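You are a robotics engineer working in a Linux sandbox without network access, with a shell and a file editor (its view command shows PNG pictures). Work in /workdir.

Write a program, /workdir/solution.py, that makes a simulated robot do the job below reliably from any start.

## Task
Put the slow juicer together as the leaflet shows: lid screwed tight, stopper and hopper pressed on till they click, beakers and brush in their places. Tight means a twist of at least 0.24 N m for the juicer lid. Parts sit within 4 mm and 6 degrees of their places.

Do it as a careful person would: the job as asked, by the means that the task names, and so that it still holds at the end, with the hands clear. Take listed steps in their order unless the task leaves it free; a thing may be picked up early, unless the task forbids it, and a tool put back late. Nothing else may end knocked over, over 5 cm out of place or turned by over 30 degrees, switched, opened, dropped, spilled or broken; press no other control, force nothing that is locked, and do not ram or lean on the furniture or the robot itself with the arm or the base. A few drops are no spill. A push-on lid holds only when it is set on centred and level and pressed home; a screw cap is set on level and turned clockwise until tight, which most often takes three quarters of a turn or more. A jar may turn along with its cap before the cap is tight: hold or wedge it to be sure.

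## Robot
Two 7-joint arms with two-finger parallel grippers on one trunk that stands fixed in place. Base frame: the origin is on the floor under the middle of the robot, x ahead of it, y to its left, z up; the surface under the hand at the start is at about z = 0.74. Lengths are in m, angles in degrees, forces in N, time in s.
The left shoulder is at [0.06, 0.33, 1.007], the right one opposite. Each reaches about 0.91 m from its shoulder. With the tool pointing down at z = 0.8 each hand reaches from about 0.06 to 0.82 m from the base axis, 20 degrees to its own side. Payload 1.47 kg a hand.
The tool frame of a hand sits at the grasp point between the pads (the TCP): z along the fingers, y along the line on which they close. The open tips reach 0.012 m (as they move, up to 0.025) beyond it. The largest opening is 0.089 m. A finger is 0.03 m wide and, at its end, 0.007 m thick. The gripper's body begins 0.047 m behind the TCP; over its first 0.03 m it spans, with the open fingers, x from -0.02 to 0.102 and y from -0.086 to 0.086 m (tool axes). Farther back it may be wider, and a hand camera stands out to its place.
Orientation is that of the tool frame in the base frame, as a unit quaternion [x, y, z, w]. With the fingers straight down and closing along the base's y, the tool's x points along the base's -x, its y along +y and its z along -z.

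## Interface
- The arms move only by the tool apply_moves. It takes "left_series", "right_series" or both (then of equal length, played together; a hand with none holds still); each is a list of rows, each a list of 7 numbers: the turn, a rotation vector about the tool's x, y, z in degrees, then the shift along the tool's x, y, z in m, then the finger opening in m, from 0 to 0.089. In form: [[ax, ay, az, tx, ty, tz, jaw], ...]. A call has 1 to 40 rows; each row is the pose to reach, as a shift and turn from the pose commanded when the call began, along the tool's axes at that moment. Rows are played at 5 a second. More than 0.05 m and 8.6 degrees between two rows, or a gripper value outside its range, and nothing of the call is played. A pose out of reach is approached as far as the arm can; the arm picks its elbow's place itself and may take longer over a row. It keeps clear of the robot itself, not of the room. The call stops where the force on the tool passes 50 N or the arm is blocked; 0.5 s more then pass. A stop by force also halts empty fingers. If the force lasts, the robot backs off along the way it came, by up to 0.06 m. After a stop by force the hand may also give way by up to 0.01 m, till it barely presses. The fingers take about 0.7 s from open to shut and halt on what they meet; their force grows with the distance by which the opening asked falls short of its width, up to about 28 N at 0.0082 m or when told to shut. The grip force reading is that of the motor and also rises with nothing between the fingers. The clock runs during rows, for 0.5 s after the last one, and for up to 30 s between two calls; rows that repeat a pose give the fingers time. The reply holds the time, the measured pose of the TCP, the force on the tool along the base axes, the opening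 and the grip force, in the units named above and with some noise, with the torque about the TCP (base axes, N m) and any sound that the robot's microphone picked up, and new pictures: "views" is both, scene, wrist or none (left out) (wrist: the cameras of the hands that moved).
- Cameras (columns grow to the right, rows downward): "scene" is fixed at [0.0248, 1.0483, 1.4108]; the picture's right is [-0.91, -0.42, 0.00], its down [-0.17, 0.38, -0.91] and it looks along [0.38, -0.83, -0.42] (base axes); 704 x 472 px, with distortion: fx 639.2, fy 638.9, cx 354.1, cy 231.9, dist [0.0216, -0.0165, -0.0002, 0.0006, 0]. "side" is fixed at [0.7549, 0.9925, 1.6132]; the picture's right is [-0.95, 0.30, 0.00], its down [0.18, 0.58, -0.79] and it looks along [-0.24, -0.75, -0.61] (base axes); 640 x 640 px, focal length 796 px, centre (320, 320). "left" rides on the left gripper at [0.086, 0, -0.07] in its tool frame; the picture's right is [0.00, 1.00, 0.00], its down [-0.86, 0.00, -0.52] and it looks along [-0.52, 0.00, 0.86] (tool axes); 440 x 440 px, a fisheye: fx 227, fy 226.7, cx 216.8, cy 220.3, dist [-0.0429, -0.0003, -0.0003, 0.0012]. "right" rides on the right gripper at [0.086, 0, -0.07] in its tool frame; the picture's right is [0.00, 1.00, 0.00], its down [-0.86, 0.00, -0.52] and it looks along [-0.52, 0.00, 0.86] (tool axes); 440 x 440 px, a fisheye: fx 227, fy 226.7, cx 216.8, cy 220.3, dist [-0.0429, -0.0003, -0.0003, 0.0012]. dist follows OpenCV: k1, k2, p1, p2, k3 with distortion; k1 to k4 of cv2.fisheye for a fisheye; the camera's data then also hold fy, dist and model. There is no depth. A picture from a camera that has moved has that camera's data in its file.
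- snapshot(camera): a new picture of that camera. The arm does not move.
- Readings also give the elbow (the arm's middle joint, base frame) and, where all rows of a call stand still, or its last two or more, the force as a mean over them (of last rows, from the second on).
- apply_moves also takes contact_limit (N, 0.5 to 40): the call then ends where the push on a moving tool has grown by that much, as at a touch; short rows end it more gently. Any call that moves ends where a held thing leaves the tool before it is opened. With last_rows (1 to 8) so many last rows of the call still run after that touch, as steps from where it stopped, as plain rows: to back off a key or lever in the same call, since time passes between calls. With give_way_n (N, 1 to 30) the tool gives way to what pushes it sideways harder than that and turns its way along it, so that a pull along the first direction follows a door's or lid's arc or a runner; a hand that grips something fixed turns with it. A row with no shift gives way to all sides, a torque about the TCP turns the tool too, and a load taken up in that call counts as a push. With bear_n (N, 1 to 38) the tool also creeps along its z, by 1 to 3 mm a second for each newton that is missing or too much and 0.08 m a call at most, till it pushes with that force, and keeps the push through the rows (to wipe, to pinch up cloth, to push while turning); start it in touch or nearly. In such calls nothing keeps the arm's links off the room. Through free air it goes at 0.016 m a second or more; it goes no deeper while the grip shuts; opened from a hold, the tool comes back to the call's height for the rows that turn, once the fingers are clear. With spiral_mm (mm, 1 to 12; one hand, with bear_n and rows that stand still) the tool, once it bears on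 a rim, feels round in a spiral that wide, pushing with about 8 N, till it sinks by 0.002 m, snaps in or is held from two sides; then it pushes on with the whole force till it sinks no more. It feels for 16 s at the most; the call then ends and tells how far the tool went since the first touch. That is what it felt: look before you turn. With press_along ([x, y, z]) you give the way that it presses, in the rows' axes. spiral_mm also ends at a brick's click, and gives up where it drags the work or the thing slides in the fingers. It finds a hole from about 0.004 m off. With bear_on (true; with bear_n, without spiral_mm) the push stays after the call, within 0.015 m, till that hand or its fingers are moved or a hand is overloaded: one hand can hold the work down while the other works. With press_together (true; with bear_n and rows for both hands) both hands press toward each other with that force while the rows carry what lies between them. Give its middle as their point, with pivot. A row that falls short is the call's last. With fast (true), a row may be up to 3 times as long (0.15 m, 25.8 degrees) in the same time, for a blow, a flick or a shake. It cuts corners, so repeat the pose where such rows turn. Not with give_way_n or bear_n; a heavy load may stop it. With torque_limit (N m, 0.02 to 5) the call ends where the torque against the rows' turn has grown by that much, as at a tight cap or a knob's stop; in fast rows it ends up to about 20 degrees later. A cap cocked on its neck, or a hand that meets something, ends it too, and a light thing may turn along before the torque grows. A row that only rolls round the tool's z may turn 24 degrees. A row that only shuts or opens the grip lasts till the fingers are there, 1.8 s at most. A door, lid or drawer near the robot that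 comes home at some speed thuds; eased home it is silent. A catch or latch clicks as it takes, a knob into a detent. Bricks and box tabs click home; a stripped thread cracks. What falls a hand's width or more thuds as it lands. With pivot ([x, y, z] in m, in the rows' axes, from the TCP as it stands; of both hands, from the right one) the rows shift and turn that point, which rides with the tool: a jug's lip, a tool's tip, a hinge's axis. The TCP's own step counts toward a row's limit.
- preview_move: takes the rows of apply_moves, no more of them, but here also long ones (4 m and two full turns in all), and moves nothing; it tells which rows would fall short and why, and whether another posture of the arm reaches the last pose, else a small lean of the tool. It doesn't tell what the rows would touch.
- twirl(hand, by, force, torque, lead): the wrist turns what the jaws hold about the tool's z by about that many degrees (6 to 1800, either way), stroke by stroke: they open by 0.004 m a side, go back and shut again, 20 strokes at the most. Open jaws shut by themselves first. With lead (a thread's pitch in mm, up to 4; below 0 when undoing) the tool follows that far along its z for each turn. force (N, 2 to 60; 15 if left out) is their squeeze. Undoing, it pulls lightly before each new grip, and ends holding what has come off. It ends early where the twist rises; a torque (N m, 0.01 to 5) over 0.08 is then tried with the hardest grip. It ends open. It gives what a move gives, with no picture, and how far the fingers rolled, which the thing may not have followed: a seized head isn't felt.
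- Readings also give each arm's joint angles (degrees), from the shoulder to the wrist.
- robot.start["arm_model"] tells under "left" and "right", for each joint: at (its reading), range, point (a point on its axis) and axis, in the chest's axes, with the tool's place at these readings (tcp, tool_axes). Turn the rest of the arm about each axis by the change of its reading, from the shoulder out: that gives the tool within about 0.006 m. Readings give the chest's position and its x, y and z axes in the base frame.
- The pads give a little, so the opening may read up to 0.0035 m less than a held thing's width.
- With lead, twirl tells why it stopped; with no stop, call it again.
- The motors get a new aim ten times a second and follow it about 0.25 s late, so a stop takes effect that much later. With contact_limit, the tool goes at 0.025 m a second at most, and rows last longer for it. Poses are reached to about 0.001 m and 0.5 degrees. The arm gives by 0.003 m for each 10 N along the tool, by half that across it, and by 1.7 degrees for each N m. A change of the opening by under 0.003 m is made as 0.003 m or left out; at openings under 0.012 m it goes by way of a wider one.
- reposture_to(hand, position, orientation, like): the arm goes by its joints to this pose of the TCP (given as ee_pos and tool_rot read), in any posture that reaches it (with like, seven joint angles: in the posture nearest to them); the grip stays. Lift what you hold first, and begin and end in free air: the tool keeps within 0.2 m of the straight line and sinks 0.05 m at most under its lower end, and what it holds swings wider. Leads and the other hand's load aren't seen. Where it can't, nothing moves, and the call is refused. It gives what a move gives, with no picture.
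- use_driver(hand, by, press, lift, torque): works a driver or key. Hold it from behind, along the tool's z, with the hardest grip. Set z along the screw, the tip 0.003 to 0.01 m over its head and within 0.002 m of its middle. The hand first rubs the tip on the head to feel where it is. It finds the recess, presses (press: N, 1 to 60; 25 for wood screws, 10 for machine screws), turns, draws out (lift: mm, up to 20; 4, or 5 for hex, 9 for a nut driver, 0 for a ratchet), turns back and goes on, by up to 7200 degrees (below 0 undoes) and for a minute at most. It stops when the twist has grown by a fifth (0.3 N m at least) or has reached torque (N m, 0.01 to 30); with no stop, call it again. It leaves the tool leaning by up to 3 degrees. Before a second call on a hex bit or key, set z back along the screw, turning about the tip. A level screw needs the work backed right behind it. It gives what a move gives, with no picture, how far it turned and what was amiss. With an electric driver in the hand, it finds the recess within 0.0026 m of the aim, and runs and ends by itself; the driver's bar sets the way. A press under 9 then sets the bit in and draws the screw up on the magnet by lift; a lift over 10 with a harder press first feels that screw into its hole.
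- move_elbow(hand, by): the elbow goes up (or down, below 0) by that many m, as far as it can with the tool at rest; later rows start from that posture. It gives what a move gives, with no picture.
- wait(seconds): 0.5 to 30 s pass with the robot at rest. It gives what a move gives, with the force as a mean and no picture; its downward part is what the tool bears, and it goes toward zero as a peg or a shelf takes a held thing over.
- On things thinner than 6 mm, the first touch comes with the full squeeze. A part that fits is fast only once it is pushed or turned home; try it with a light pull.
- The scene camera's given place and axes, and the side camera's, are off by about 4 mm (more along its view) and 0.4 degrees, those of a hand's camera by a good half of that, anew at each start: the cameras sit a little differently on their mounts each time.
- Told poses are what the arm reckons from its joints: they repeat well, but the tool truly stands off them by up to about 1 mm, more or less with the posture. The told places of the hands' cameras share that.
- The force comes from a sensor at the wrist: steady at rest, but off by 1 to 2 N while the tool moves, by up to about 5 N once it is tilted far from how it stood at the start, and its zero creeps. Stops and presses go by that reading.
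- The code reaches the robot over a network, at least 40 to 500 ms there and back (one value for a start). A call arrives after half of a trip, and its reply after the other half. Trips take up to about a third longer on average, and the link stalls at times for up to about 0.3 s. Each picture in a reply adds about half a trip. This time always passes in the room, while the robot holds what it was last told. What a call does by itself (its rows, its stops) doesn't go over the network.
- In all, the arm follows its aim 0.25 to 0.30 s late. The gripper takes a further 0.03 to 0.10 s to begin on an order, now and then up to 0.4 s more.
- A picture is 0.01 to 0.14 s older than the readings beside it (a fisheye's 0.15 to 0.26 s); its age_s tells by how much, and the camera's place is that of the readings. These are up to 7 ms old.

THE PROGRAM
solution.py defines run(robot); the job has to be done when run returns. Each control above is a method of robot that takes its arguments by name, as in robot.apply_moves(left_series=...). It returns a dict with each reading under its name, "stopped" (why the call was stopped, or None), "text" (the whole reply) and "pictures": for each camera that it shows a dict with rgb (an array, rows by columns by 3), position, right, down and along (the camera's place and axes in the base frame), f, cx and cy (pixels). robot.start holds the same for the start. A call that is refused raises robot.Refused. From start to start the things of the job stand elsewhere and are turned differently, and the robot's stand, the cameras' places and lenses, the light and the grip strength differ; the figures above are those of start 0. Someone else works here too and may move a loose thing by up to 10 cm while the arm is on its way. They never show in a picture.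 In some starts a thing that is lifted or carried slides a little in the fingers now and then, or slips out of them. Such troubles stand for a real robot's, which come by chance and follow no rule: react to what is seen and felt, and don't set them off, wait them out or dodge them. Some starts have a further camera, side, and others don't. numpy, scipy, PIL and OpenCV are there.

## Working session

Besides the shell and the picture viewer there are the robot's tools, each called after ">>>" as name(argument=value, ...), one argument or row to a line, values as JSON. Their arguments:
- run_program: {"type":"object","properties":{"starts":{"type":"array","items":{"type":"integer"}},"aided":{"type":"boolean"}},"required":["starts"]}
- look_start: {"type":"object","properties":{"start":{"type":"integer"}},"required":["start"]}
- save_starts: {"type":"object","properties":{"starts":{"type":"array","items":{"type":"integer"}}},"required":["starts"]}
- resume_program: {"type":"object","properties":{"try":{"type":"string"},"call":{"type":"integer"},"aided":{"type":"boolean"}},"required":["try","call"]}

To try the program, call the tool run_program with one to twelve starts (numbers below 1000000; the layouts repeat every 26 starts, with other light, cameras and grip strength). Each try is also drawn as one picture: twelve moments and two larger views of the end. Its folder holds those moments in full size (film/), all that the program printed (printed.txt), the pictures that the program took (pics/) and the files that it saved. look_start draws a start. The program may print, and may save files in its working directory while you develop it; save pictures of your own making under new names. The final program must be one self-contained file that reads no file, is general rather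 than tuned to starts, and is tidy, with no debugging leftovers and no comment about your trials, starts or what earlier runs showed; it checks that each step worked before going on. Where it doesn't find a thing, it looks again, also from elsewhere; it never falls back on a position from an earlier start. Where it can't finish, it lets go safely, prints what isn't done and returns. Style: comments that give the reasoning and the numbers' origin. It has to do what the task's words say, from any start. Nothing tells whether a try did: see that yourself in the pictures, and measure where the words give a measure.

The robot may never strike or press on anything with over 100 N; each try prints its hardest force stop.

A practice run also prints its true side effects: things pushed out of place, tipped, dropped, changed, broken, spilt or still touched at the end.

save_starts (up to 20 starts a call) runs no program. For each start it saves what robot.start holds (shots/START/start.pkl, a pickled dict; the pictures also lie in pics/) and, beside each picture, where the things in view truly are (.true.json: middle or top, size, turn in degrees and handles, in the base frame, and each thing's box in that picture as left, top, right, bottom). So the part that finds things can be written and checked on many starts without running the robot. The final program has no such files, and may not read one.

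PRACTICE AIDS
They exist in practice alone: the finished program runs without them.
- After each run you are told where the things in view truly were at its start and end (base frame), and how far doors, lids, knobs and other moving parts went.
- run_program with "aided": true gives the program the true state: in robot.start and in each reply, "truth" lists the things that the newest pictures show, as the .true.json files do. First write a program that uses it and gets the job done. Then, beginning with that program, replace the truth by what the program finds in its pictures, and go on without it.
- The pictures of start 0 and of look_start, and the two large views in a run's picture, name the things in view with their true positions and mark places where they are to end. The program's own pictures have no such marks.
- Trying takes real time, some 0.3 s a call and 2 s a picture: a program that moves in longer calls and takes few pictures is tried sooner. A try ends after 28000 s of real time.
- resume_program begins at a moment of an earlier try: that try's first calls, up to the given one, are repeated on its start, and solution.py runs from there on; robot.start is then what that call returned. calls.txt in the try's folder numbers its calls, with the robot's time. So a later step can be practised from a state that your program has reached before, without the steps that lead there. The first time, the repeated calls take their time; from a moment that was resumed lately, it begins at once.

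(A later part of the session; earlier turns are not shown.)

```bash
cd /workdir && cat dev/build.sh && dev/build.sh dev && wc -l solution.py && ls runs 2>/dev/null | tail -3; ls
```

```text
#!/bin/sh
# build.sh [dev [extra.py]]
cd /workdir; cat src/*.py > solution.py
if [ "$1" = dev ]; then cat dev/hooks.py $2 >> solution.py; fi
python -c "import solution"; rm -rf __pycache__
2457 solution.py
029_start40
029_start48
030_start20
dev
pics
runs
shots
solution.py
src
start0
v
```

>>> run_program(
  starts=[100,101,102,103,104,105],
)

```text
start 100: the program ran to its end; ended at 1059 s after 482 calls; force stops 0; side effects: none; picture: runs/031_start100/film.png
truly, at the start (base frame, m): juicer base middle [0.583, -0.115, 0.815], turned -89.0 degrees; juice beaker middle [0.337, -0.103, 0.775], turned -113.0 degrees; pulp beaker middle [0.731, -0.278, 0.775], turned -140.0 degrees; foam sieve middle [0.434, 0.16, 0.753], turned 92.0 degrees; juicing bowl middle [0.63, 0.154, 0.771], turned -94.0 degrees; wiper frame middle [0.321, -0.224, 0.77], turned -77.0 degrees; strainer cone middle [0.434, -0.448, 0.775], turned 153.0 degrees; auger middle [0.741, -0.105, 0.782], turned -36.0 degrees; food pusher middle [0.696, -0.394, 0.788], turned -135.0 degrees; cleaning brush middle [0.437, -0.101, 0.748], turned -2.0 degrees; spout stopper middle [0.758, 0.22, 0.751], turned 41.0 degrees; juicer lid middle [0.701, -0.527, 0.787], turned 72.0 degrees; juicer hopper middle [0.76, 0.085, 0.761], turned 90.0 degrees; feeder flower middle [0.485, 0.315, 0.746], turned -44.0 degrees; bee guard middle [0.555, 0.315, 0.748], turned 90.0 degrees; bee guard middle [0.625, 0.315, 0.748], turned 90.0 degrees
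truly, at the end (base frame, m): juicer base middle [0.583, -0.115, 0.815], turned -89.0 degrees; juice beaker middle [0.581, -0.019, 0.787], turned -111.0 degrees; pulp beaker middle [0.585, -0.211, 0.787], turned -142.0 degrees; foam sieve middle [0.582, -0.019, 0.817], turned 63.0 degrees; juicing bowl middle [0.593, -0.113, 0.876], turned -88.0 degrees; wiper frame middle [0.583, -0.116, 0.888], turned -88.0 degrees; strainer cone middle [0.583, -0.115, 0.893], turned 146.0 degrees; auger middle [0.585, -0.116, 0.903], turned -41.0 degrees; food pusher middle [0.584, -0.115, 0.998], turned -134.0 degrees; cleaning brush middle [0.528, -0.173, 0.808], turned -89.0 degrees; spout stopper middle [0.581, -0.041, 0.878], turned 13.0 degrees; juicer lid middle [0.583, -0.115, 0.944], turned -104.0 degrees; juicer hopper middle [0.583, -0.115, 0.999], turned 94.0 degrees; feeder flower middle [0.485, 0.315, 0.746], turned -44.0 degrees; feeder flower middle [0.485, 0.385, 0.746], turned -67.0 degrees; bee guard middle [0.555, 0.315, 0.748], turned 90.0 degrees

start 101: the program ran to its end; ended at 787 s after 347 calls; force stops 0; side effects: none; picture: runs/031_start101/film.png
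truly, at the start (base frame, m): juicer base middle [0.59, -0.03, 0.815], turned -90.0 degrees; juice beaker middle [0.412, 0.286, 0.775], turned -13.0 degrees; pulp beaker middle [0.357, -0.07, 0.775], turned -151.0 degrees; foam sieve middle [0.379, 0.104, 0.753], turned -34.0 degrees; juicing bowl middle [0.585, 0.239, 0.771], turned -119.0 degrees; wiper frame middle [0.467, -0.385, 0.77], turned 156.0 degrees; strainer cone middle [0.621, -0.241, 0.775], turned -101.0 degrees; auger middle [0.732, -0.196, 0.782], turned 106.0 degrees; food pusher middle [0.44, -0.226, 0.788], turned 138.0 degrees; cleaning brush middle [0.455, -0.093, 0.748], turned 8.0 degrees; spout stopper middle [0.774, -0.103, 0.751], turned -142.0 degrees; juicer lid middle [0.637, -0.366, 0.787], turned -2.0 degrees; juicer hopper middle [0.75, 0.186, 0.761], turned 102.0 degrees
truly, at the end (base frame, m): juicer base middle [0.59, -0.03, 0.815], turned -90.0 degrees; juice beaker middle [0.589, 0.067, 0.787], turned -4.0 degrees; pulp beaker middle [0.589, -0.125, 0.787], turned -166.0 degrees; foam sieve middle [0.591, 0.067, 0.817], turned -65.0 degrees; juicing bowl middle [0.6, -0.028, 0.876], turned -90.0 degrees; wiper frame middle [0.59, -0.03, 0.888], turned -178.0 degrees; strainer cone middle [0.59, -0.03, 0.893], turned -103.0 degrees; auger middle [0.59, -0.028, 0.903], turned 105.0 degrees; food pusher middle [0.591, -0.029, 0.998], turned -117.0 degrees; cleaning brush middle [0.534, -0.086, 0.808], turned -92.0 degrees; spout stopper middle [0.59, 0.045, 0.878], turned -80.0 degrees; juicer lid middle [0.591, -0.029, 0.944], turned -175.0 degrees; juicer hopper middle [0.591, -0.029, 0.999], turned 106.0 degrees; feeder flower middle [0.485, 0.415, 0.746], turned -44.0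 degrees; feeder flower middle [0.485, 0.485, 0.746], turned -67.0 degrees; bee guard middle [0.555, 0.415, 0.748], turned 90.0 degrees

start 102: the program ran to its end; ended at 703 s after 344 calls; force stops 0; side effects: none; picture: runs/031_start102/film.png
truly, at the start (base frame, m): juicer base middle [0.609, -0.047, 0.815], turned -88.0 degrees; juice beaker middle [0.522, 0.194, 0.775], turned 97.0 degrees; pulp beaker middle [0.41, -0.152, 0.775], turned 82.0 degrees; foam sieve middle [0.507, 0.285, 0.753], turned -48.0 degrees; juicing bowl middle [0.646, 0.242, 0.771], turned -89.0 degrees; wiper frame middle [0.477, -0.403, 0.77], turned 178.0 degrees; strainer cone middle [0.599, -0.327, 0.775], turned -104.0 degrees; auger middle [0.756, -0.16, 0.782], turned 38.0 degrees; food pusher middle [0.747, 0.023, 0.788], turned 69.0 degrees; cleaning brush middle [0.474, 0.042, 0.748], turned -15.0 degrees; spout stopper middle [0.435, -0.062, 0.751], turned -59.0 degrees; juicer lid middle [0.723, -0.305, 0.787], turned 91.0 degrees; juicer hopper middle [0.798, 0.314, 0.761], turned -166.0 degrees; feeder flower middle [0.485, 0.415, 0.746], turned -44.0 degrees; bee guard middle [0.555, 0.415, 0.748], turned 90.0 degrees; feeder flower middle [0.485, 0.485, 0.746], turned -67.0 degrees
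truly, at the end (base frame, m): juicer base middle [0.609, -0.047, 0.815], turned -88.0 degrees; juice beaker middle [0.606, 0.048, 0.787], turned 100.0 degrees; pulp beaker middle [0.613, -0.143, 0.787], turned 83.0 degrees; foam sieve middle [0.607, 0.048, 0.817], turned -79.0 degrees; juicing bowl middle [0.62, -0.045, 0.876], turned -87.0 degrees; wiper frame middle [0.611, -0.048, 0.888], turned -176.0 degrees; strainer cone middle [0.61, -0.047, 0.893], turned -98.0 degrees; auger middle [0.611, -0.046, 0.903], turned 49.0 degrees; food pusher middle [0.612, -0.048, 0.998], turned 65.0 degrees; cleaning brush middle [0.555, -0.105, 0.808], turned -89.0 degrees; spout stopper middle [0.607, 0.027, 0.878], turned -25.0 degrees; juicer lid middle [0.611, -0.047, 0.945], turned -83.0 degrees; juicer hopper middle [0.611, -0.047, 0.999], turned -166.0 degrees; feeder flower middle [0.485, 0.415, 0.746], turned -44.0 degrees; feeder flower middle [0.485, 0.485, 0.746], turned -67.0 degrees; bee guard middle [0.555, 0.415, 0.748], turned 90.0 degrees

start 103: the program ran to its end; ended at 785 s after 392 calls; force stops 0; side effects: none; picture: runs/031_start103/film.png
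truly, at the start (base frame, m): juicer base middle [0.574, -0.05, 0.815], turned -90.0 degrees; juice beaker middle [0.494, 0.215, 0.775], turned 75.0 degrees; pulp beaker middle [0.743, -0.034, 0.775], turned -147.0 degrees; foam sieve middle [0.427, 0.307, 0.753], turned 176.0 degrees; juicing bowl middle [0.678, 0.319, 0.771], turned 178.0 degrees; wiper frame middle [0.329, -0.359, 0.77], turned -53.0 degrees; strainer cone middle [0.544, -0.263, 0.775], turned -91.0 degrees; auger middle [0.732, -0.17, 0.782], turned 153.0 degrees; food pusher middle [0.775, -0.3, 0.788], turned -123.0 degrees; cleaning brush middle [0.435, -0.084, 0.748], turned 30.0 degrees; spout stopper middle [0.561, 0.19, 0.751], turned 14.0 degrees; juicer lid middle [0.667, -0.435, 0.787], turned -130.0 degrees; juicer hopper middle [0.733, 0.118, 0.761], turned 74.0 degrees; feeder flower middle [0.485, 0.415, 0.746], turned -44.0 degrees; bee guard middle [0.555, 0.415, 0.748], turned 90.0 degrees; feeder flower middle [0.485, 0.485, 0.746], turned -67.0 degrees
truly, at the end (base frame, m): juicer base middle [0.574, -0.05, 0.815], turned -90.0 degrees; juice beaker middle [0.573, 0.045, 0.787], turned 76.0 degrees; pulp beaker middle [0.574, -0.146, 0.787], turned -154.0 degrees; foam sieve middle [0.574, 0.044, 0.817], turned -177.0 degrees; juicing bowl middle [0.585, -0.048, 0.876], turned -89.0 degrees; wiper frame middle [0.575, -0.05, 0.888], turned -90.0 degrees; strainer cone middle [0.574, -0.05, 0.893], turned -92.0 degrees; auger middle [0.573, -0.05, 0.903], turned 156.0 degrees; food pusher middle [0.576, -0.049, 0.998], turned -122.0 degrees; cleaning brush middle [0.517, -0.106, 0.808], turned -90.0 degrees; spout stopper middle [0.574, 0.024, 0.878], turned -13.0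 degrees; juicer lid middle [0.575, -0.05, 0.944], turned 84.0 degrees; juicer hopper middle [0.575, -0.05, 0.999], turned 73.0 degrees; feeder flower middle [0.485, 0.415, 0.746], turned -44.0 degrees; feeder flower middle [0.485, 0.485, 0.746], turned -67.0 degrees; bee guard middle [0.555, 0.415, 0.748], turned 90.0 degrees

start 104: the program ran to its end; ended at 774 s after 349 calls; force stops 0; side effects: none; picture: runs/031_start104/film.png
truly, at the start (base frame, m): juicer base middle [0.579, -0.039, 0.815], turned -92.0 degrees; juice beaker middle [0.469, 0.188, 0.775], turned -171.0 degrees; pulp beaker middle [0.348, 0.05, 0.775], turned 163.0 degrees; foam sieve middle [0.368, 0.189, 0.753], turned -131.0 degrees; juicing bowl middle [0.626, 0.274, 0.771], turned 99.0 degrees; wiper frame middle [0.383, -0.282, 0.77], turned -125.0 degrees; strainer cone middle [0.543, -0.264, 0.775], turned -95.0 degrees; auger middle [0.723, -0.048, 0.782], turned 81.0 degrees; food pusher middle [0.507, -0.455, 0.788], turned -152.0 degrees; cleaning brush middle [0.445, 0.012, 0.748], turned 20.0 degrees; spout stopper middle [0.763, 0.274, 0.751], turned 85.0 degrees; juicer lid middle [0.738, -0.293, 0.787], turned -92.0 degrees; juicer hopper middle [0.76, 0.185, 0.761], turned 90.0 degrees; feeder flower middle [0.485, 0.415, 0.746], turned -44.0 degrees; bee guard middle [0.555, 0.415, 0.748], turned 90.0 degrees; bee guard middle [0.625, 0.415, 0.748], turned 90.0 degrees
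truly, at the end (base frame, m): juicer base middle [0.579, -0.039, 0.815], turned -92.0 degrees; juice beaker middle [0.583, 0.057, 0.787], turned 173.0 degrees; pulp beaker middle [0.576, -0.135, 0.787], turned 131.0 degrees; foam sieve middle [0.583, 0.057, 0.817], turned -146.0 degrees; juicing bowl middle [0.589, -0.037, 0.876], turned -93.0 degrees; wiper frame middle [0.578, -0.038, 0.888], turned -93.0 degrees; strainer cone middle [0.579, -0.038, 0.893], turned -95.0 degrees; auger middle [0.579, -0.037, 0.903], turned 78.0 degrees; food pusher middle [0.579, -0.036, 0.998], turned -108.0 degrees; cleaning brush middle [0.52, -0.093, 0.808], turned -92.0 degrees; spout stopper middle [0.583, 0.036, 0.878], turned 39.0 degrees; juicer lid middle [0.579, -0.038, 0.944], turned 84.0 degrees; juicer hopper middle [0.579, -0.038, 0.999], turned 88.0 degrees; feeder flower middle [0.485, 0.415, 0.746], turned -44.0 degrees; feeder flower middle [0.485, 0.485, 0.746], turned -67.0 degrees; bee guard middle [0.555, 0.415, 0.748], turned 90.0 degrees

start 105: the program ran to its end; ended at 702 s after 362 calls; force stops 0; side effects: none; picture: runs/031_start105/film.png
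truly, at the start (base frame, m): juicer base middle [0.583, -0.022, 0.815], turned -86.0 degrees; juice beaker middle [0.34, 0.05, 0.775], turned -180.0 degrees; pulp beaker middle [0.518, -0.39, 0.775], turned 49.0 degrees; foam sieve middle [0.439, 0.154, 0.753], turned -87.0 degrees; juicing bowl middle [0.594, 0.265, 0.771], turned -114.0 degrees; wiper frame middle [0.423, -0.207, 0.77], turned -175.0 degrees; strainer cone middle [0.544, -0.282, 0.775], turned -105.0 degrees; auger middle [0.737, -0.066, 0.782], turned 125.0 degrees; food pusher middle [0.764, -0.229, 0.788], turned 143.0 degrees; cleaning brush middle [0.428, 0.027, 0.748], turned 3.0 degrees; spout stopper middle [0.635, -0.198, 0.751], turned -42.0 degrees; juicer lid middle [0.758, -0.363, 0.787], turned 84.0 degrees; juicer hopper middle [0.852, 0.253, 0.761], turned -97.0 degrees; feeder flower middle [0.485, 0.415, 0.746], turned -44.0 degrees; bee guard middle [0.555, 0.415, 0.748], turned 90.0 degrees; feeder flower middle [0.485, 0.485, 0.746], turned -67.0 degrees
truly, at the end (base frame, m): juicer base middle [0.583, -0.022, 0.815], turned -86.0 degrees; juice beaker middle [0.577, 0.073, 0.787], turned 154.0 degrees; pulp beaker middle [0.59, -0.119, 0.787], turned 92.0 degrees; foam sieve middle [0.577, 0.074, 0.817], turned -110.0 degrees; juicing bowl middle [0.593, -0.02, 0.876], turned -85.0 degrees; wiper frame middle [0.584, -0.022, 0.888], turned -177.0 degrees; strainer cone middle [0.583, -0.022, 0.893], turned -107.0 degrees; auger middle [0.582, -0.022, 0.903], turned 122.0 degrees; food pusher middle [0.584, -0.021, 0.998], turned 147.0 degrees; cleaning brush middle [0.531, -0.082, 0.808], turned -87.0 degrees; spout stopper middle [0.578, 0.052, 0.878], turned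 -37.0 degrees; juicer lid middle [0.584, -0.022, 0.944], turned -100.0 degrees; juicer hopper middle [0.584, -0.022, 0.999], turned -102.0 degrees; feeder flower middle [0.485, 0.415, 0.746], turned -44.0 degrees; feeder flower middle [0.485, 0.485, 0.746], turned -67.0 degrees; bee guard middle [0.555, 0.415, 0.748], turned 90.0 degrees
```

```bash
cd /workdir && export OMP_NUM_THREADS=1 && python dev/ev2.py 031 2>&1 | cut -c1-220 | head -120
```

```text
== 031_start100 found lid(752,-497,788)t0 RAKE#117:537 #124[juice had to be drawn clear] found juice(392,-76,776)t0 found auger(741,-105,782)t0 #339[auger is not in its place] found auger(585,-115,902)t0 spiral#364 The j
== 031_start101 The juicer is put together.
== 031_start102 spiral#305 The juicer is put together.
== 031_start103 #51[pulp is not where it was] found pulp(705,32,776)t1 spiral#347 The juicer is put together.
== 031_start104 rg1p45 The juicer is put together.
== 031_start105 spiral#204 The juicer is put together.
```

```bash
cd /workdir; wc -l src/*
```

```text
   299 src/10_geometry.py
   155 src/20_body.py
   155 src/30_parts.py
   258 src/40_sight.py
   235 src/45_search.py
   104 src/50_world.py
   267 src/60_arm.py
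   229 src/65_plans.py
   294 src/68_scout.py
   361 src/70_job.py
  2357 total
```

```bash
cd /workdir && export OMP_NUM_THREADS=1 && python dev/ev2.py 031 100 2>&1; cat src/70_job.py
```

```text
== 031_start100 found lid(752,-497,788)t0 RAKE#117:537 #124[juice had to be drawn clear] found juice(392,-76,776)t0 found auger(741,-105,782)t0 #339[auger is not in its place] found auger(585,-115,902)t0 spiral#364 The juicer is put together.


# ---------------------------------------------------------------------------
# The job
# ---------------------------------------------------------------------------

TRIES = 12                                # for each part
TOUCH = 4                                 # N; the force reading wanders by 2 N on the move
FEEL = 2 * MM                             # a row this short ends gently at a touch
LID_TORQUE = 0.38                         # N m: the 0.24 asked for, and half as much again
LID_PITCH = 4                             # mm a turn: the lid sinks 2 mm in its half turn


class Job:
    def __init__(self, robot):
        self.robot, self.world = robot, World()
        self.arms = [Arm(robot, side, self.world) for side in ("left", "right")]
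        self.arms[0].other, self.arms[1].other = self.arms[::-1]
        self.planner = Planner(self.world, self.arms)
        self.scout = Scout(self.world, self.arms, self.planner)
        self.fasteners = {STOPPER: self.press_stopper, LID: self.screw_lid,
                          HOPPER: self.press_hopper}
        self.fumbles = 0                  # tries at taking a part where it lies
        self.misses = 0                   # tries at putting a part with the present grip

    # -- taking and letting go

    def enter(self, arm, tool):
        """Bring the open fingers round a part, feeling for anything in their way."""
        if not arm.move(tool @ shift(z=-BACK), tool, contact_limit=TOUCH + 2):
            arm.move(arm.aim @ shift(z=-BACK))
            raise Setback("the fingers met something")

    def leave(self, arm, jaw):
        if arm.held:
            self.world.at[arm.held], arm.held = arm.T @ arm.hold, None
        arm.set_jaw(jaw)
        back = arm.aim @ shift(z=-BACK)
        if not arm.move(back, step=0.012):            # a call also ends where the fingers come free
            arm.move(back, contact_limit=TOUCH)

    def lift(self, part, option):
        world, grip = self.world, option.grip
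        arm, k = self.planner.begin([option], grip.open)
        view = arm.look()
        self.scout.confirm(view, part, 6)
        if not self.scout.review([view], but=part):
            raise Setback("something has been moved")
        self.fumbles += 1
        back = world.at[part] @ grip.tools[k] @ shift(z=-BACK)
        if apart(back, arm.aim)[0] > 0.03:
            arm.move(back, contact_limit=TOUCH + 2)
            self.scout.confirm(arm.look(), part, 4)
        self.enter(arm, world.at[part] @ grip.tools[k])
        arm.set_jaw(0)
        if not max(grip.width - 7 * MM, grip.width / 2) < arm.width < grip.width + 7 * MM:
            self.leave(arm, grip.open)
            raise Setback(f"the fingers missed the {part.name}")
        T = world.at.pop(part)
        arm.held, arm.grip, arm.hold = part, grip, inverse(arm.T) @ T
        self.fumbles = self.misses = 0
        arm.move(shift(z=rise_from(part, T)) @ arm.aim, step=7 * MM)
        return arm

    def rake(self, part):
        """Draw a low part that is hard to get at out into the open. Tells whether a hand could."""
        if part.solid.lowest(self.world.at[part]) > TABLE + 0.015:
            return False
        self.fumbles = 0
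        paths, cost = self.planner.rakes(part)
        if options := self.planner.options(paths, cost, self.arms):
            arm, k = self.planner.begin(options, 0)
            first, last = paths[k, 2:4]
            self.enter(arm, first)
            arm.move(last, step=4 * MM, contact_limit=TOUCH + 2)
            self.world.lose(part, pose((arm.T - first)[:3, 3]) @ self.world.at[part])
            self.leave(arm, 0)
        return bool(options)

    def take(self, part):
        """Take a part so that it can go on its seat, setting it down for new grips if need be."""
        world = self.world
        for _ in range(3):
            option, place = (None, None) if world.buried(part) else self.planner.first_move(part)
            if (option is None or self.fumbles > 1) and self.rake(part):
                raise Setback(f"the {part.name} had to be drawn clear")
            if option is None:
                world.lose(part, world.at[part])
                break
            arm = self.lift(part, option)
            if place is None:
                return arm
            self.set_aside(arm, [place])
            self.find_lost(part)
        raise Setback(f"no hand can get at the {part.name}")

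    def hover(self, arm, target, spin_cost, height):
        """Carry the held part to a height over a target. Gives the spin chosen, or None."""
        planner, tools = self.planner, target @ SPINS @ inverse(arm.hold)
        paths, cost = planner.grip_visits(arm.held, arm.grip, target, shift(z=2 * MM) @ tools)
        paths[:, -1] = shift(z=height) @ tools
        # It is better if the camera sees the spot where the part has to go in.
        eyes = carry(paths[:, -1], CAMERA_AT)[:, 0]
        mouth = target[:3, 3] + (arm.held.meets + 2 * MM) * UP
        paths, cost = paths[:, ::-1], cost + spin_cost + 3 * self.world.hiders(mouth, eyes)
        if not (options := planner.options(paths, cost, [arm])):
            return None
        arm.other.rest()
        k, way = planner.carriage(arm, paths, cost, [option.index for option in options])
        if way is None:
            _, k = planner.begin(options, 0)
        elif not arm.move(*way):
            arm.move(shift(z=LOW) @ arm.aim)
            raise Setback(f"the {arm.held.name} met something on its way")
        return SPINS[k]

    def set_aside(self, arm, places=()):
        part = arm.held
        for place in (*places, *self.world.places_aside(part)):
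            target = shift(z=SET_DOWN) @ place
            spin = self.hover(arm, target, aside_costs(part, place), LOW - SET_DOWN)
            if spin is not None:
                self.scout.see_held(arm, arm.look())
                tool = place @ spin @ inverse(arm.hold)
                arm.move(shift(z=0.02) @ tool, shift(z=-0.01) @ tool,
                         step=FEEL, contact_limit=TOUCH)
                self.leave(arm, arm.grip.open)
                self.world.at[part] = place @ spin
                if is_lying(place):                   # it may roll or topple
                    self.world.lose(part, place @ spin)
                return
        raise Setback(f"no way to set the {part.name} down")

    def put(self, arm):
        world, part = self.world, arm.held

        def target():
            return shift(z=part.proud + part.drop) @ world.seat(part)

        def tool():
            return target() @ spin @ inverse(arm.hold)

        def stuck(by=3.5 * MM):
            return arm.T[2, 3] - tool()[2, 3] > by

        self.misses += 1
        free = part.free - part.drop
        for _ in range(3):
            spin = self.hover(arm, target(), spin_costs(part), free)
            if spin is None:
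                raise Setback(f"the {part.name} sits askew in the fingers")
            # Part and host are measured in one picture, so the camera's own error drops out.
            before, view = tool(), arm.look()
            self.scout.see_held(arm, view)
            self.scout.confirm(view, part.host, 2)
            if np.less(apart(before, tool()), (4 * MM, 4)).all():
                break
        arm.clicked = False
        arm.move(shift(z=free - 8 * MM) @ tool())
        if arm.move(shift(z=part.meets - part.drop + 6 * MM) @ tool(), contact_limit=TOUCH):
            arm.move(shift(z=0 if part.drop else -5 * MM) @ tool(), step=FEEL, contact_limit=TOUCH)
        if stuck():
            self.scout.see_held(arm, arm.look())
        if stuck():
            arm.bear_down(4)
        if stuck():
            arm.bear_down(6, spiral_mm=4)
        # A part that jams half way in for the second time may settle once the fingers let go.
        if stuck() and (self.misses < 2 or stuck(part.meets / 2)):
            arm.move(shift(z=free + tool()[2, 3] - arm.T[2, 3]) @ arm.aim, step=0.008)
            raise Setback(f"the {part.name} does not go down")
        if arm.clicked:
            world.fastened |= {part} & {STOPPER, HOPPER}
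        self.leave(arm, arm.grip.open)
        self.scout.check_place([arm.look()], part, self.scout.resting_place(part) @ spin)

    # -- fastening

    def touch(self, arm, tool):
        arm.move(shift(z=0.012) @ tool, contact_limit=TOUCH)
        if arm.move(shift(z=-8 * MM) @ tool, step=FEEL, contact_limit=TOUCH - 1):
            self.leave(arm, arm.jaw)
            raise Setback("the fingertips found nothing to press on")

    def press_home(self, arm, tool):
        """Press harder and harder until it clicks; push fits take up to about 35 N."""
        arm.clicked = False
        self.touch(arm, tool)
        for newtons in (12, 20, 29, 38):
            if not arm.clicked:
                arm.bear_down(newtons)
        self.leave(arm, arm.jaw)
        if not arm.clicked:
            raise Setback("no click was heard")

    def press_stopper(self):
        """The spout overhangs the base, so the other hand holds the bowl's far side down."""
        planner = self.planner
        presses, press_cost = planner.touch_visits(STOPPER, ON_STOPPER)
        holds, hold_cost = planner.touch_visits(BOWL, ON_BOWL)
        hold_cost -= ON_BOWL.tools[:, 0, 3] / 0.02              # the longer the lever, the better
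        pairs = []
        for press in planner.options(presses, press_cost, self.arms):
            helpers = planner.options(holds, hold_cost, [press.arm.other], press.q)
            pairs += [(press, hold) for hold in helpers[:1]]
            if len(pairs) == 8:
                break
        if not pairs:
            raise Setback("there is no room for both hands")
        press, hold = min(pairs, key=lambda pair: pair[0].cost + pair[1].cost)
        planner.begin([hold], 0)
        press.arm.set_jaw(0)
        if not press.arm.travel(press.q):
            raise Setback("the second hand has no clear way")
        self.touch(hold.arm, holds[hold.index, 2])
        try:
            # 38 N at 22 mm outside the bowl's foot is matched by 15 N even at its side.
            hold.arm.bear_down(15, bear_on=True)
            self.press_home(press.arm, presses[press.index, 2])
        finally:
            self.leave(hold.arm, 0)
        return press.arm

    def press_hopper(self):
        paths, cost = self.planner.touch_visits(HOPPER, IN_HOPPER)
        arm, k = self.planner.begin(self.planner.options(paths, cost, self.arms), IN_HOPPER.jaw)
        self.scout.confirm(arm.look(), HOPPER, 2)
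        self.press_home(arm, self.world.at[HOPPER] @ IN_HOPPER.tools[k])
        return arm

    def twirl_lid(self, *angles, **thread):
        """Turn the lid by its chute, while the base's fork holds the bowl. Gives the replies."""
        grip, replies = LID.grips[0], []
        tools = grip.tools[grip.rank == 0]                      # those along the lid's axis
        paths = visits(self.world.at[LID] @ tools, grip.open)
        options = self.planner.options(paths, np.zeros(len(paths)), self.arms)
        arm, k = self.planner.begin(options, grip.open)
        self.scout.confirm(arm.look(), LID, 2)
        self.enter(arm, self.world.at[LID] @ tools[k])
        for angle in angles:
            arm.call("twirl", None, hand=arm.side, by=angle, **thread)
            replies.append(arm.text)
        arm.jaw = arm.width
        self.leave(arm, grip.open)
        return arm, replies

    def screw_lid(self):
        """A second turn tries the twist once more with a fresh grip, after any play has gone."""
        arm, (first, second) = self.twirl_lid(720, 45, torque=LID_TORQUE, lead=LID_PITCH)
        self.world.fastened.add(LID)
        # The thread takes half a turn; a lid that binds within a quarter is cocked.
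        if "rose to the torque" not in second or float(re.search(r"rolled: (\S+)", first)[1]) < 90:
            self.world.fitted.discard(LID)
            raise Setback("the lid did not screw down tight")
        return arm

    def turn_brush(self, grip, tools, angle):
        """Turn the standing brush by an angle with one of these tool poses, if a hand can."""
        T, arc = self.world.at[BRUSH], np.array([turn("z", angle * k / 4) for k in range(1, 5)])
        turned = T @ arc @ tools[:, None]
        way_in, way_out = visits(T @ tools, grip.open)[:, :3], turned[:, -1:] @ shift(z=-BACK)
        paths = np.hstack([way_in, turned, way_out])
        cost = self.planner.hand_cost(BRUSH, paths, grip.open, grip.open)
        if options := self.planner.options(paths, cost, self.arms):
            arm, k = self.planner.begin(options, grip.open)
            self.enter(arm, paths[k, 2])
            arm.set_jaw(0)
            arm.move(*paths[k, 3:-1], contact_limit=2 * TOUCH)
            T = T @ turn("z", yaw_of(inverse(T) @ arm.T @ inverse(tools[k])))
            self.leave(arm, grip.open)
            self.scout.check_place([arm.look()], BRUSH, T)
        return bool(options)

    def face_brush(self):
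        """The socket takes the brush any way round; the leaflet has its bristles to the back.

        It is gentlest to turn it by its head, with the pads on the flat sides.
        """
        grips = (BRUSH_HEAD, BRUSH_HEAD.tools[::6]), (BRUSH.grips[0], BRUSH.grips[0].tools)
        for _ in range(7):
            wrong = yaw_of(inverse(self.world.seat(BRUSH)) @ self.world.at[BRUSH])
            if abs(wrong) < 3 or not any(self.turn_brush(*grip, np.clip(-wrong, -most, most))
                                         for most, grip in product((105, 40), grips)):
                break

    # -- the whole

    def find_lost(self, needed):
        """Any lost part may be in the way. One sought in vain is left until it is needed."""
        for part in (BASE, *STEPS):
            urgent = part in (BASE, needed) or part not in self.world.missing
            if part in self.world.lost and urgent:
                self.scout.hunt(part)

    def assemble(self, part):
        """One try at bringing a part home, from whatever state things are in."""
        world = self.world
        self.find_lost(part)
        holder = next((arm for arm in self.arms if arm.held), None)
        if holder and (holder.held is not part or self.misses >= 2):
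            holder = self.set_aside(holder)
        if part not in world.fitted:
            if part is LID and part in world.fastened:
                self.twirl_lid(-360, lead=-LID_PITCH)
            world.fastened.discard(part)
            self.put(holder or self.take(part))
        if part in self.fasteners and part not in world.fastened:
            arm = self.fasteners[part]()
            world.fastened.add(part)
            self.scout.check_place([arm.look()], part, shift(z=-part.proud) @ world.at[part])

    def finish(self):
        """Set the brush straight, and look the whole juicer over from three sides."""
        self.face_brush()
        views = []
        for _ in range(3):
            views = self.scout.look_at(self.world.spots(), views)
        self.scout.inspect(views)

    def undone(self):
        return [part for part in STEPS if part not in self.world.fitted
                or part in self.fasteners and part not in self.world.fastened]

    def attempt(self, action, *arguments):
        """Tells whether the action went through."""
        try:
            action(*arguments)
        except (Setback, self.robot.Refused) as setback:
            print(f"Setback: {setback}")
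            return False
        return True

    def work(self):
        """Always the first step that is not done, until all are or one has used up its tries."""
        tries = Counter()
        while tries[part := next(iter(self.undone()), None)] < TRIES:
            if not tries[part]:
                self.planner.tried = []
            self.planner.whim = max(0, tries[part] - 1)
            tries[part] += 1
            if part:
                self.attempt(self.assemble, part)
            elif self.attempt(self.finish):
                break

    def run(self):
        try:
            if any(self.attempt(self.scout.survey) for _ in range(3)):
                self.work()
        except Exception as error:        # whatever it is, the hands still have to let go
            print(f"Stopped by {error!r}")
        for arm in self.arms:
            if arm.held:
                self.attempt(self.set_aside, arm)
            self.attempt(arm.rest)
        undone = ", ".join(part.name for part in self.undone())
        print(f"Not done: {undone}" if undone else "The juicer is put together.")


def run(robot):
    Job(robot).run()
```

View /workdir/runs/031_start100/film.png

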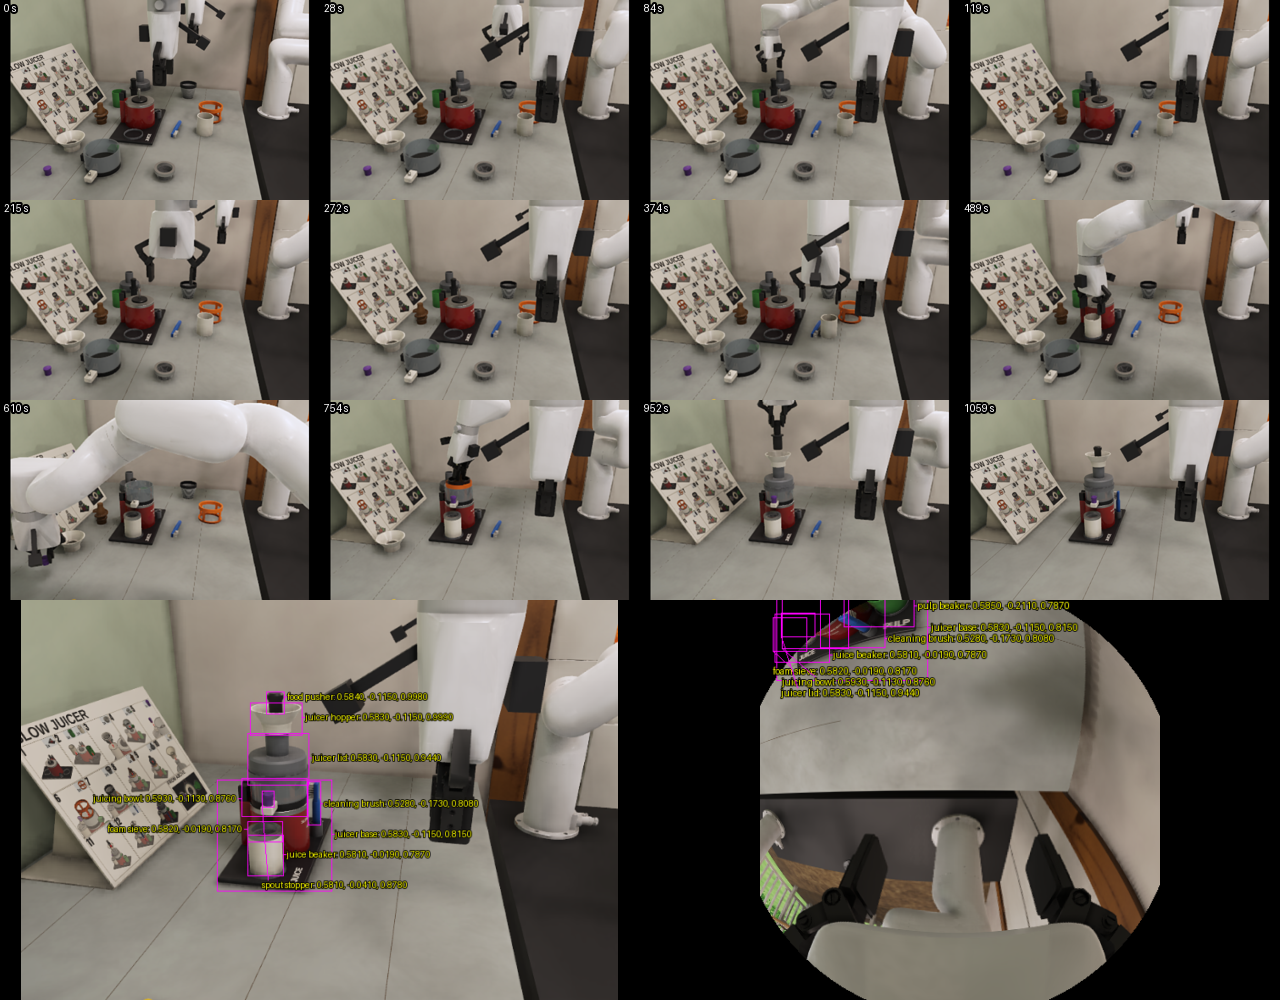

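```bash
cd /workdir && dev/build.sh && wc -l solution.py && tail -5 solution.py && md5sum solution.py
```

```text
2357 solution.py
        print(f"Not done: {undone}" if undone else "The juicer is put together.")


def run(robot):
    Job(robot).run()
44f53d9b671025cd23001208fd7b93a9  solution.py
```

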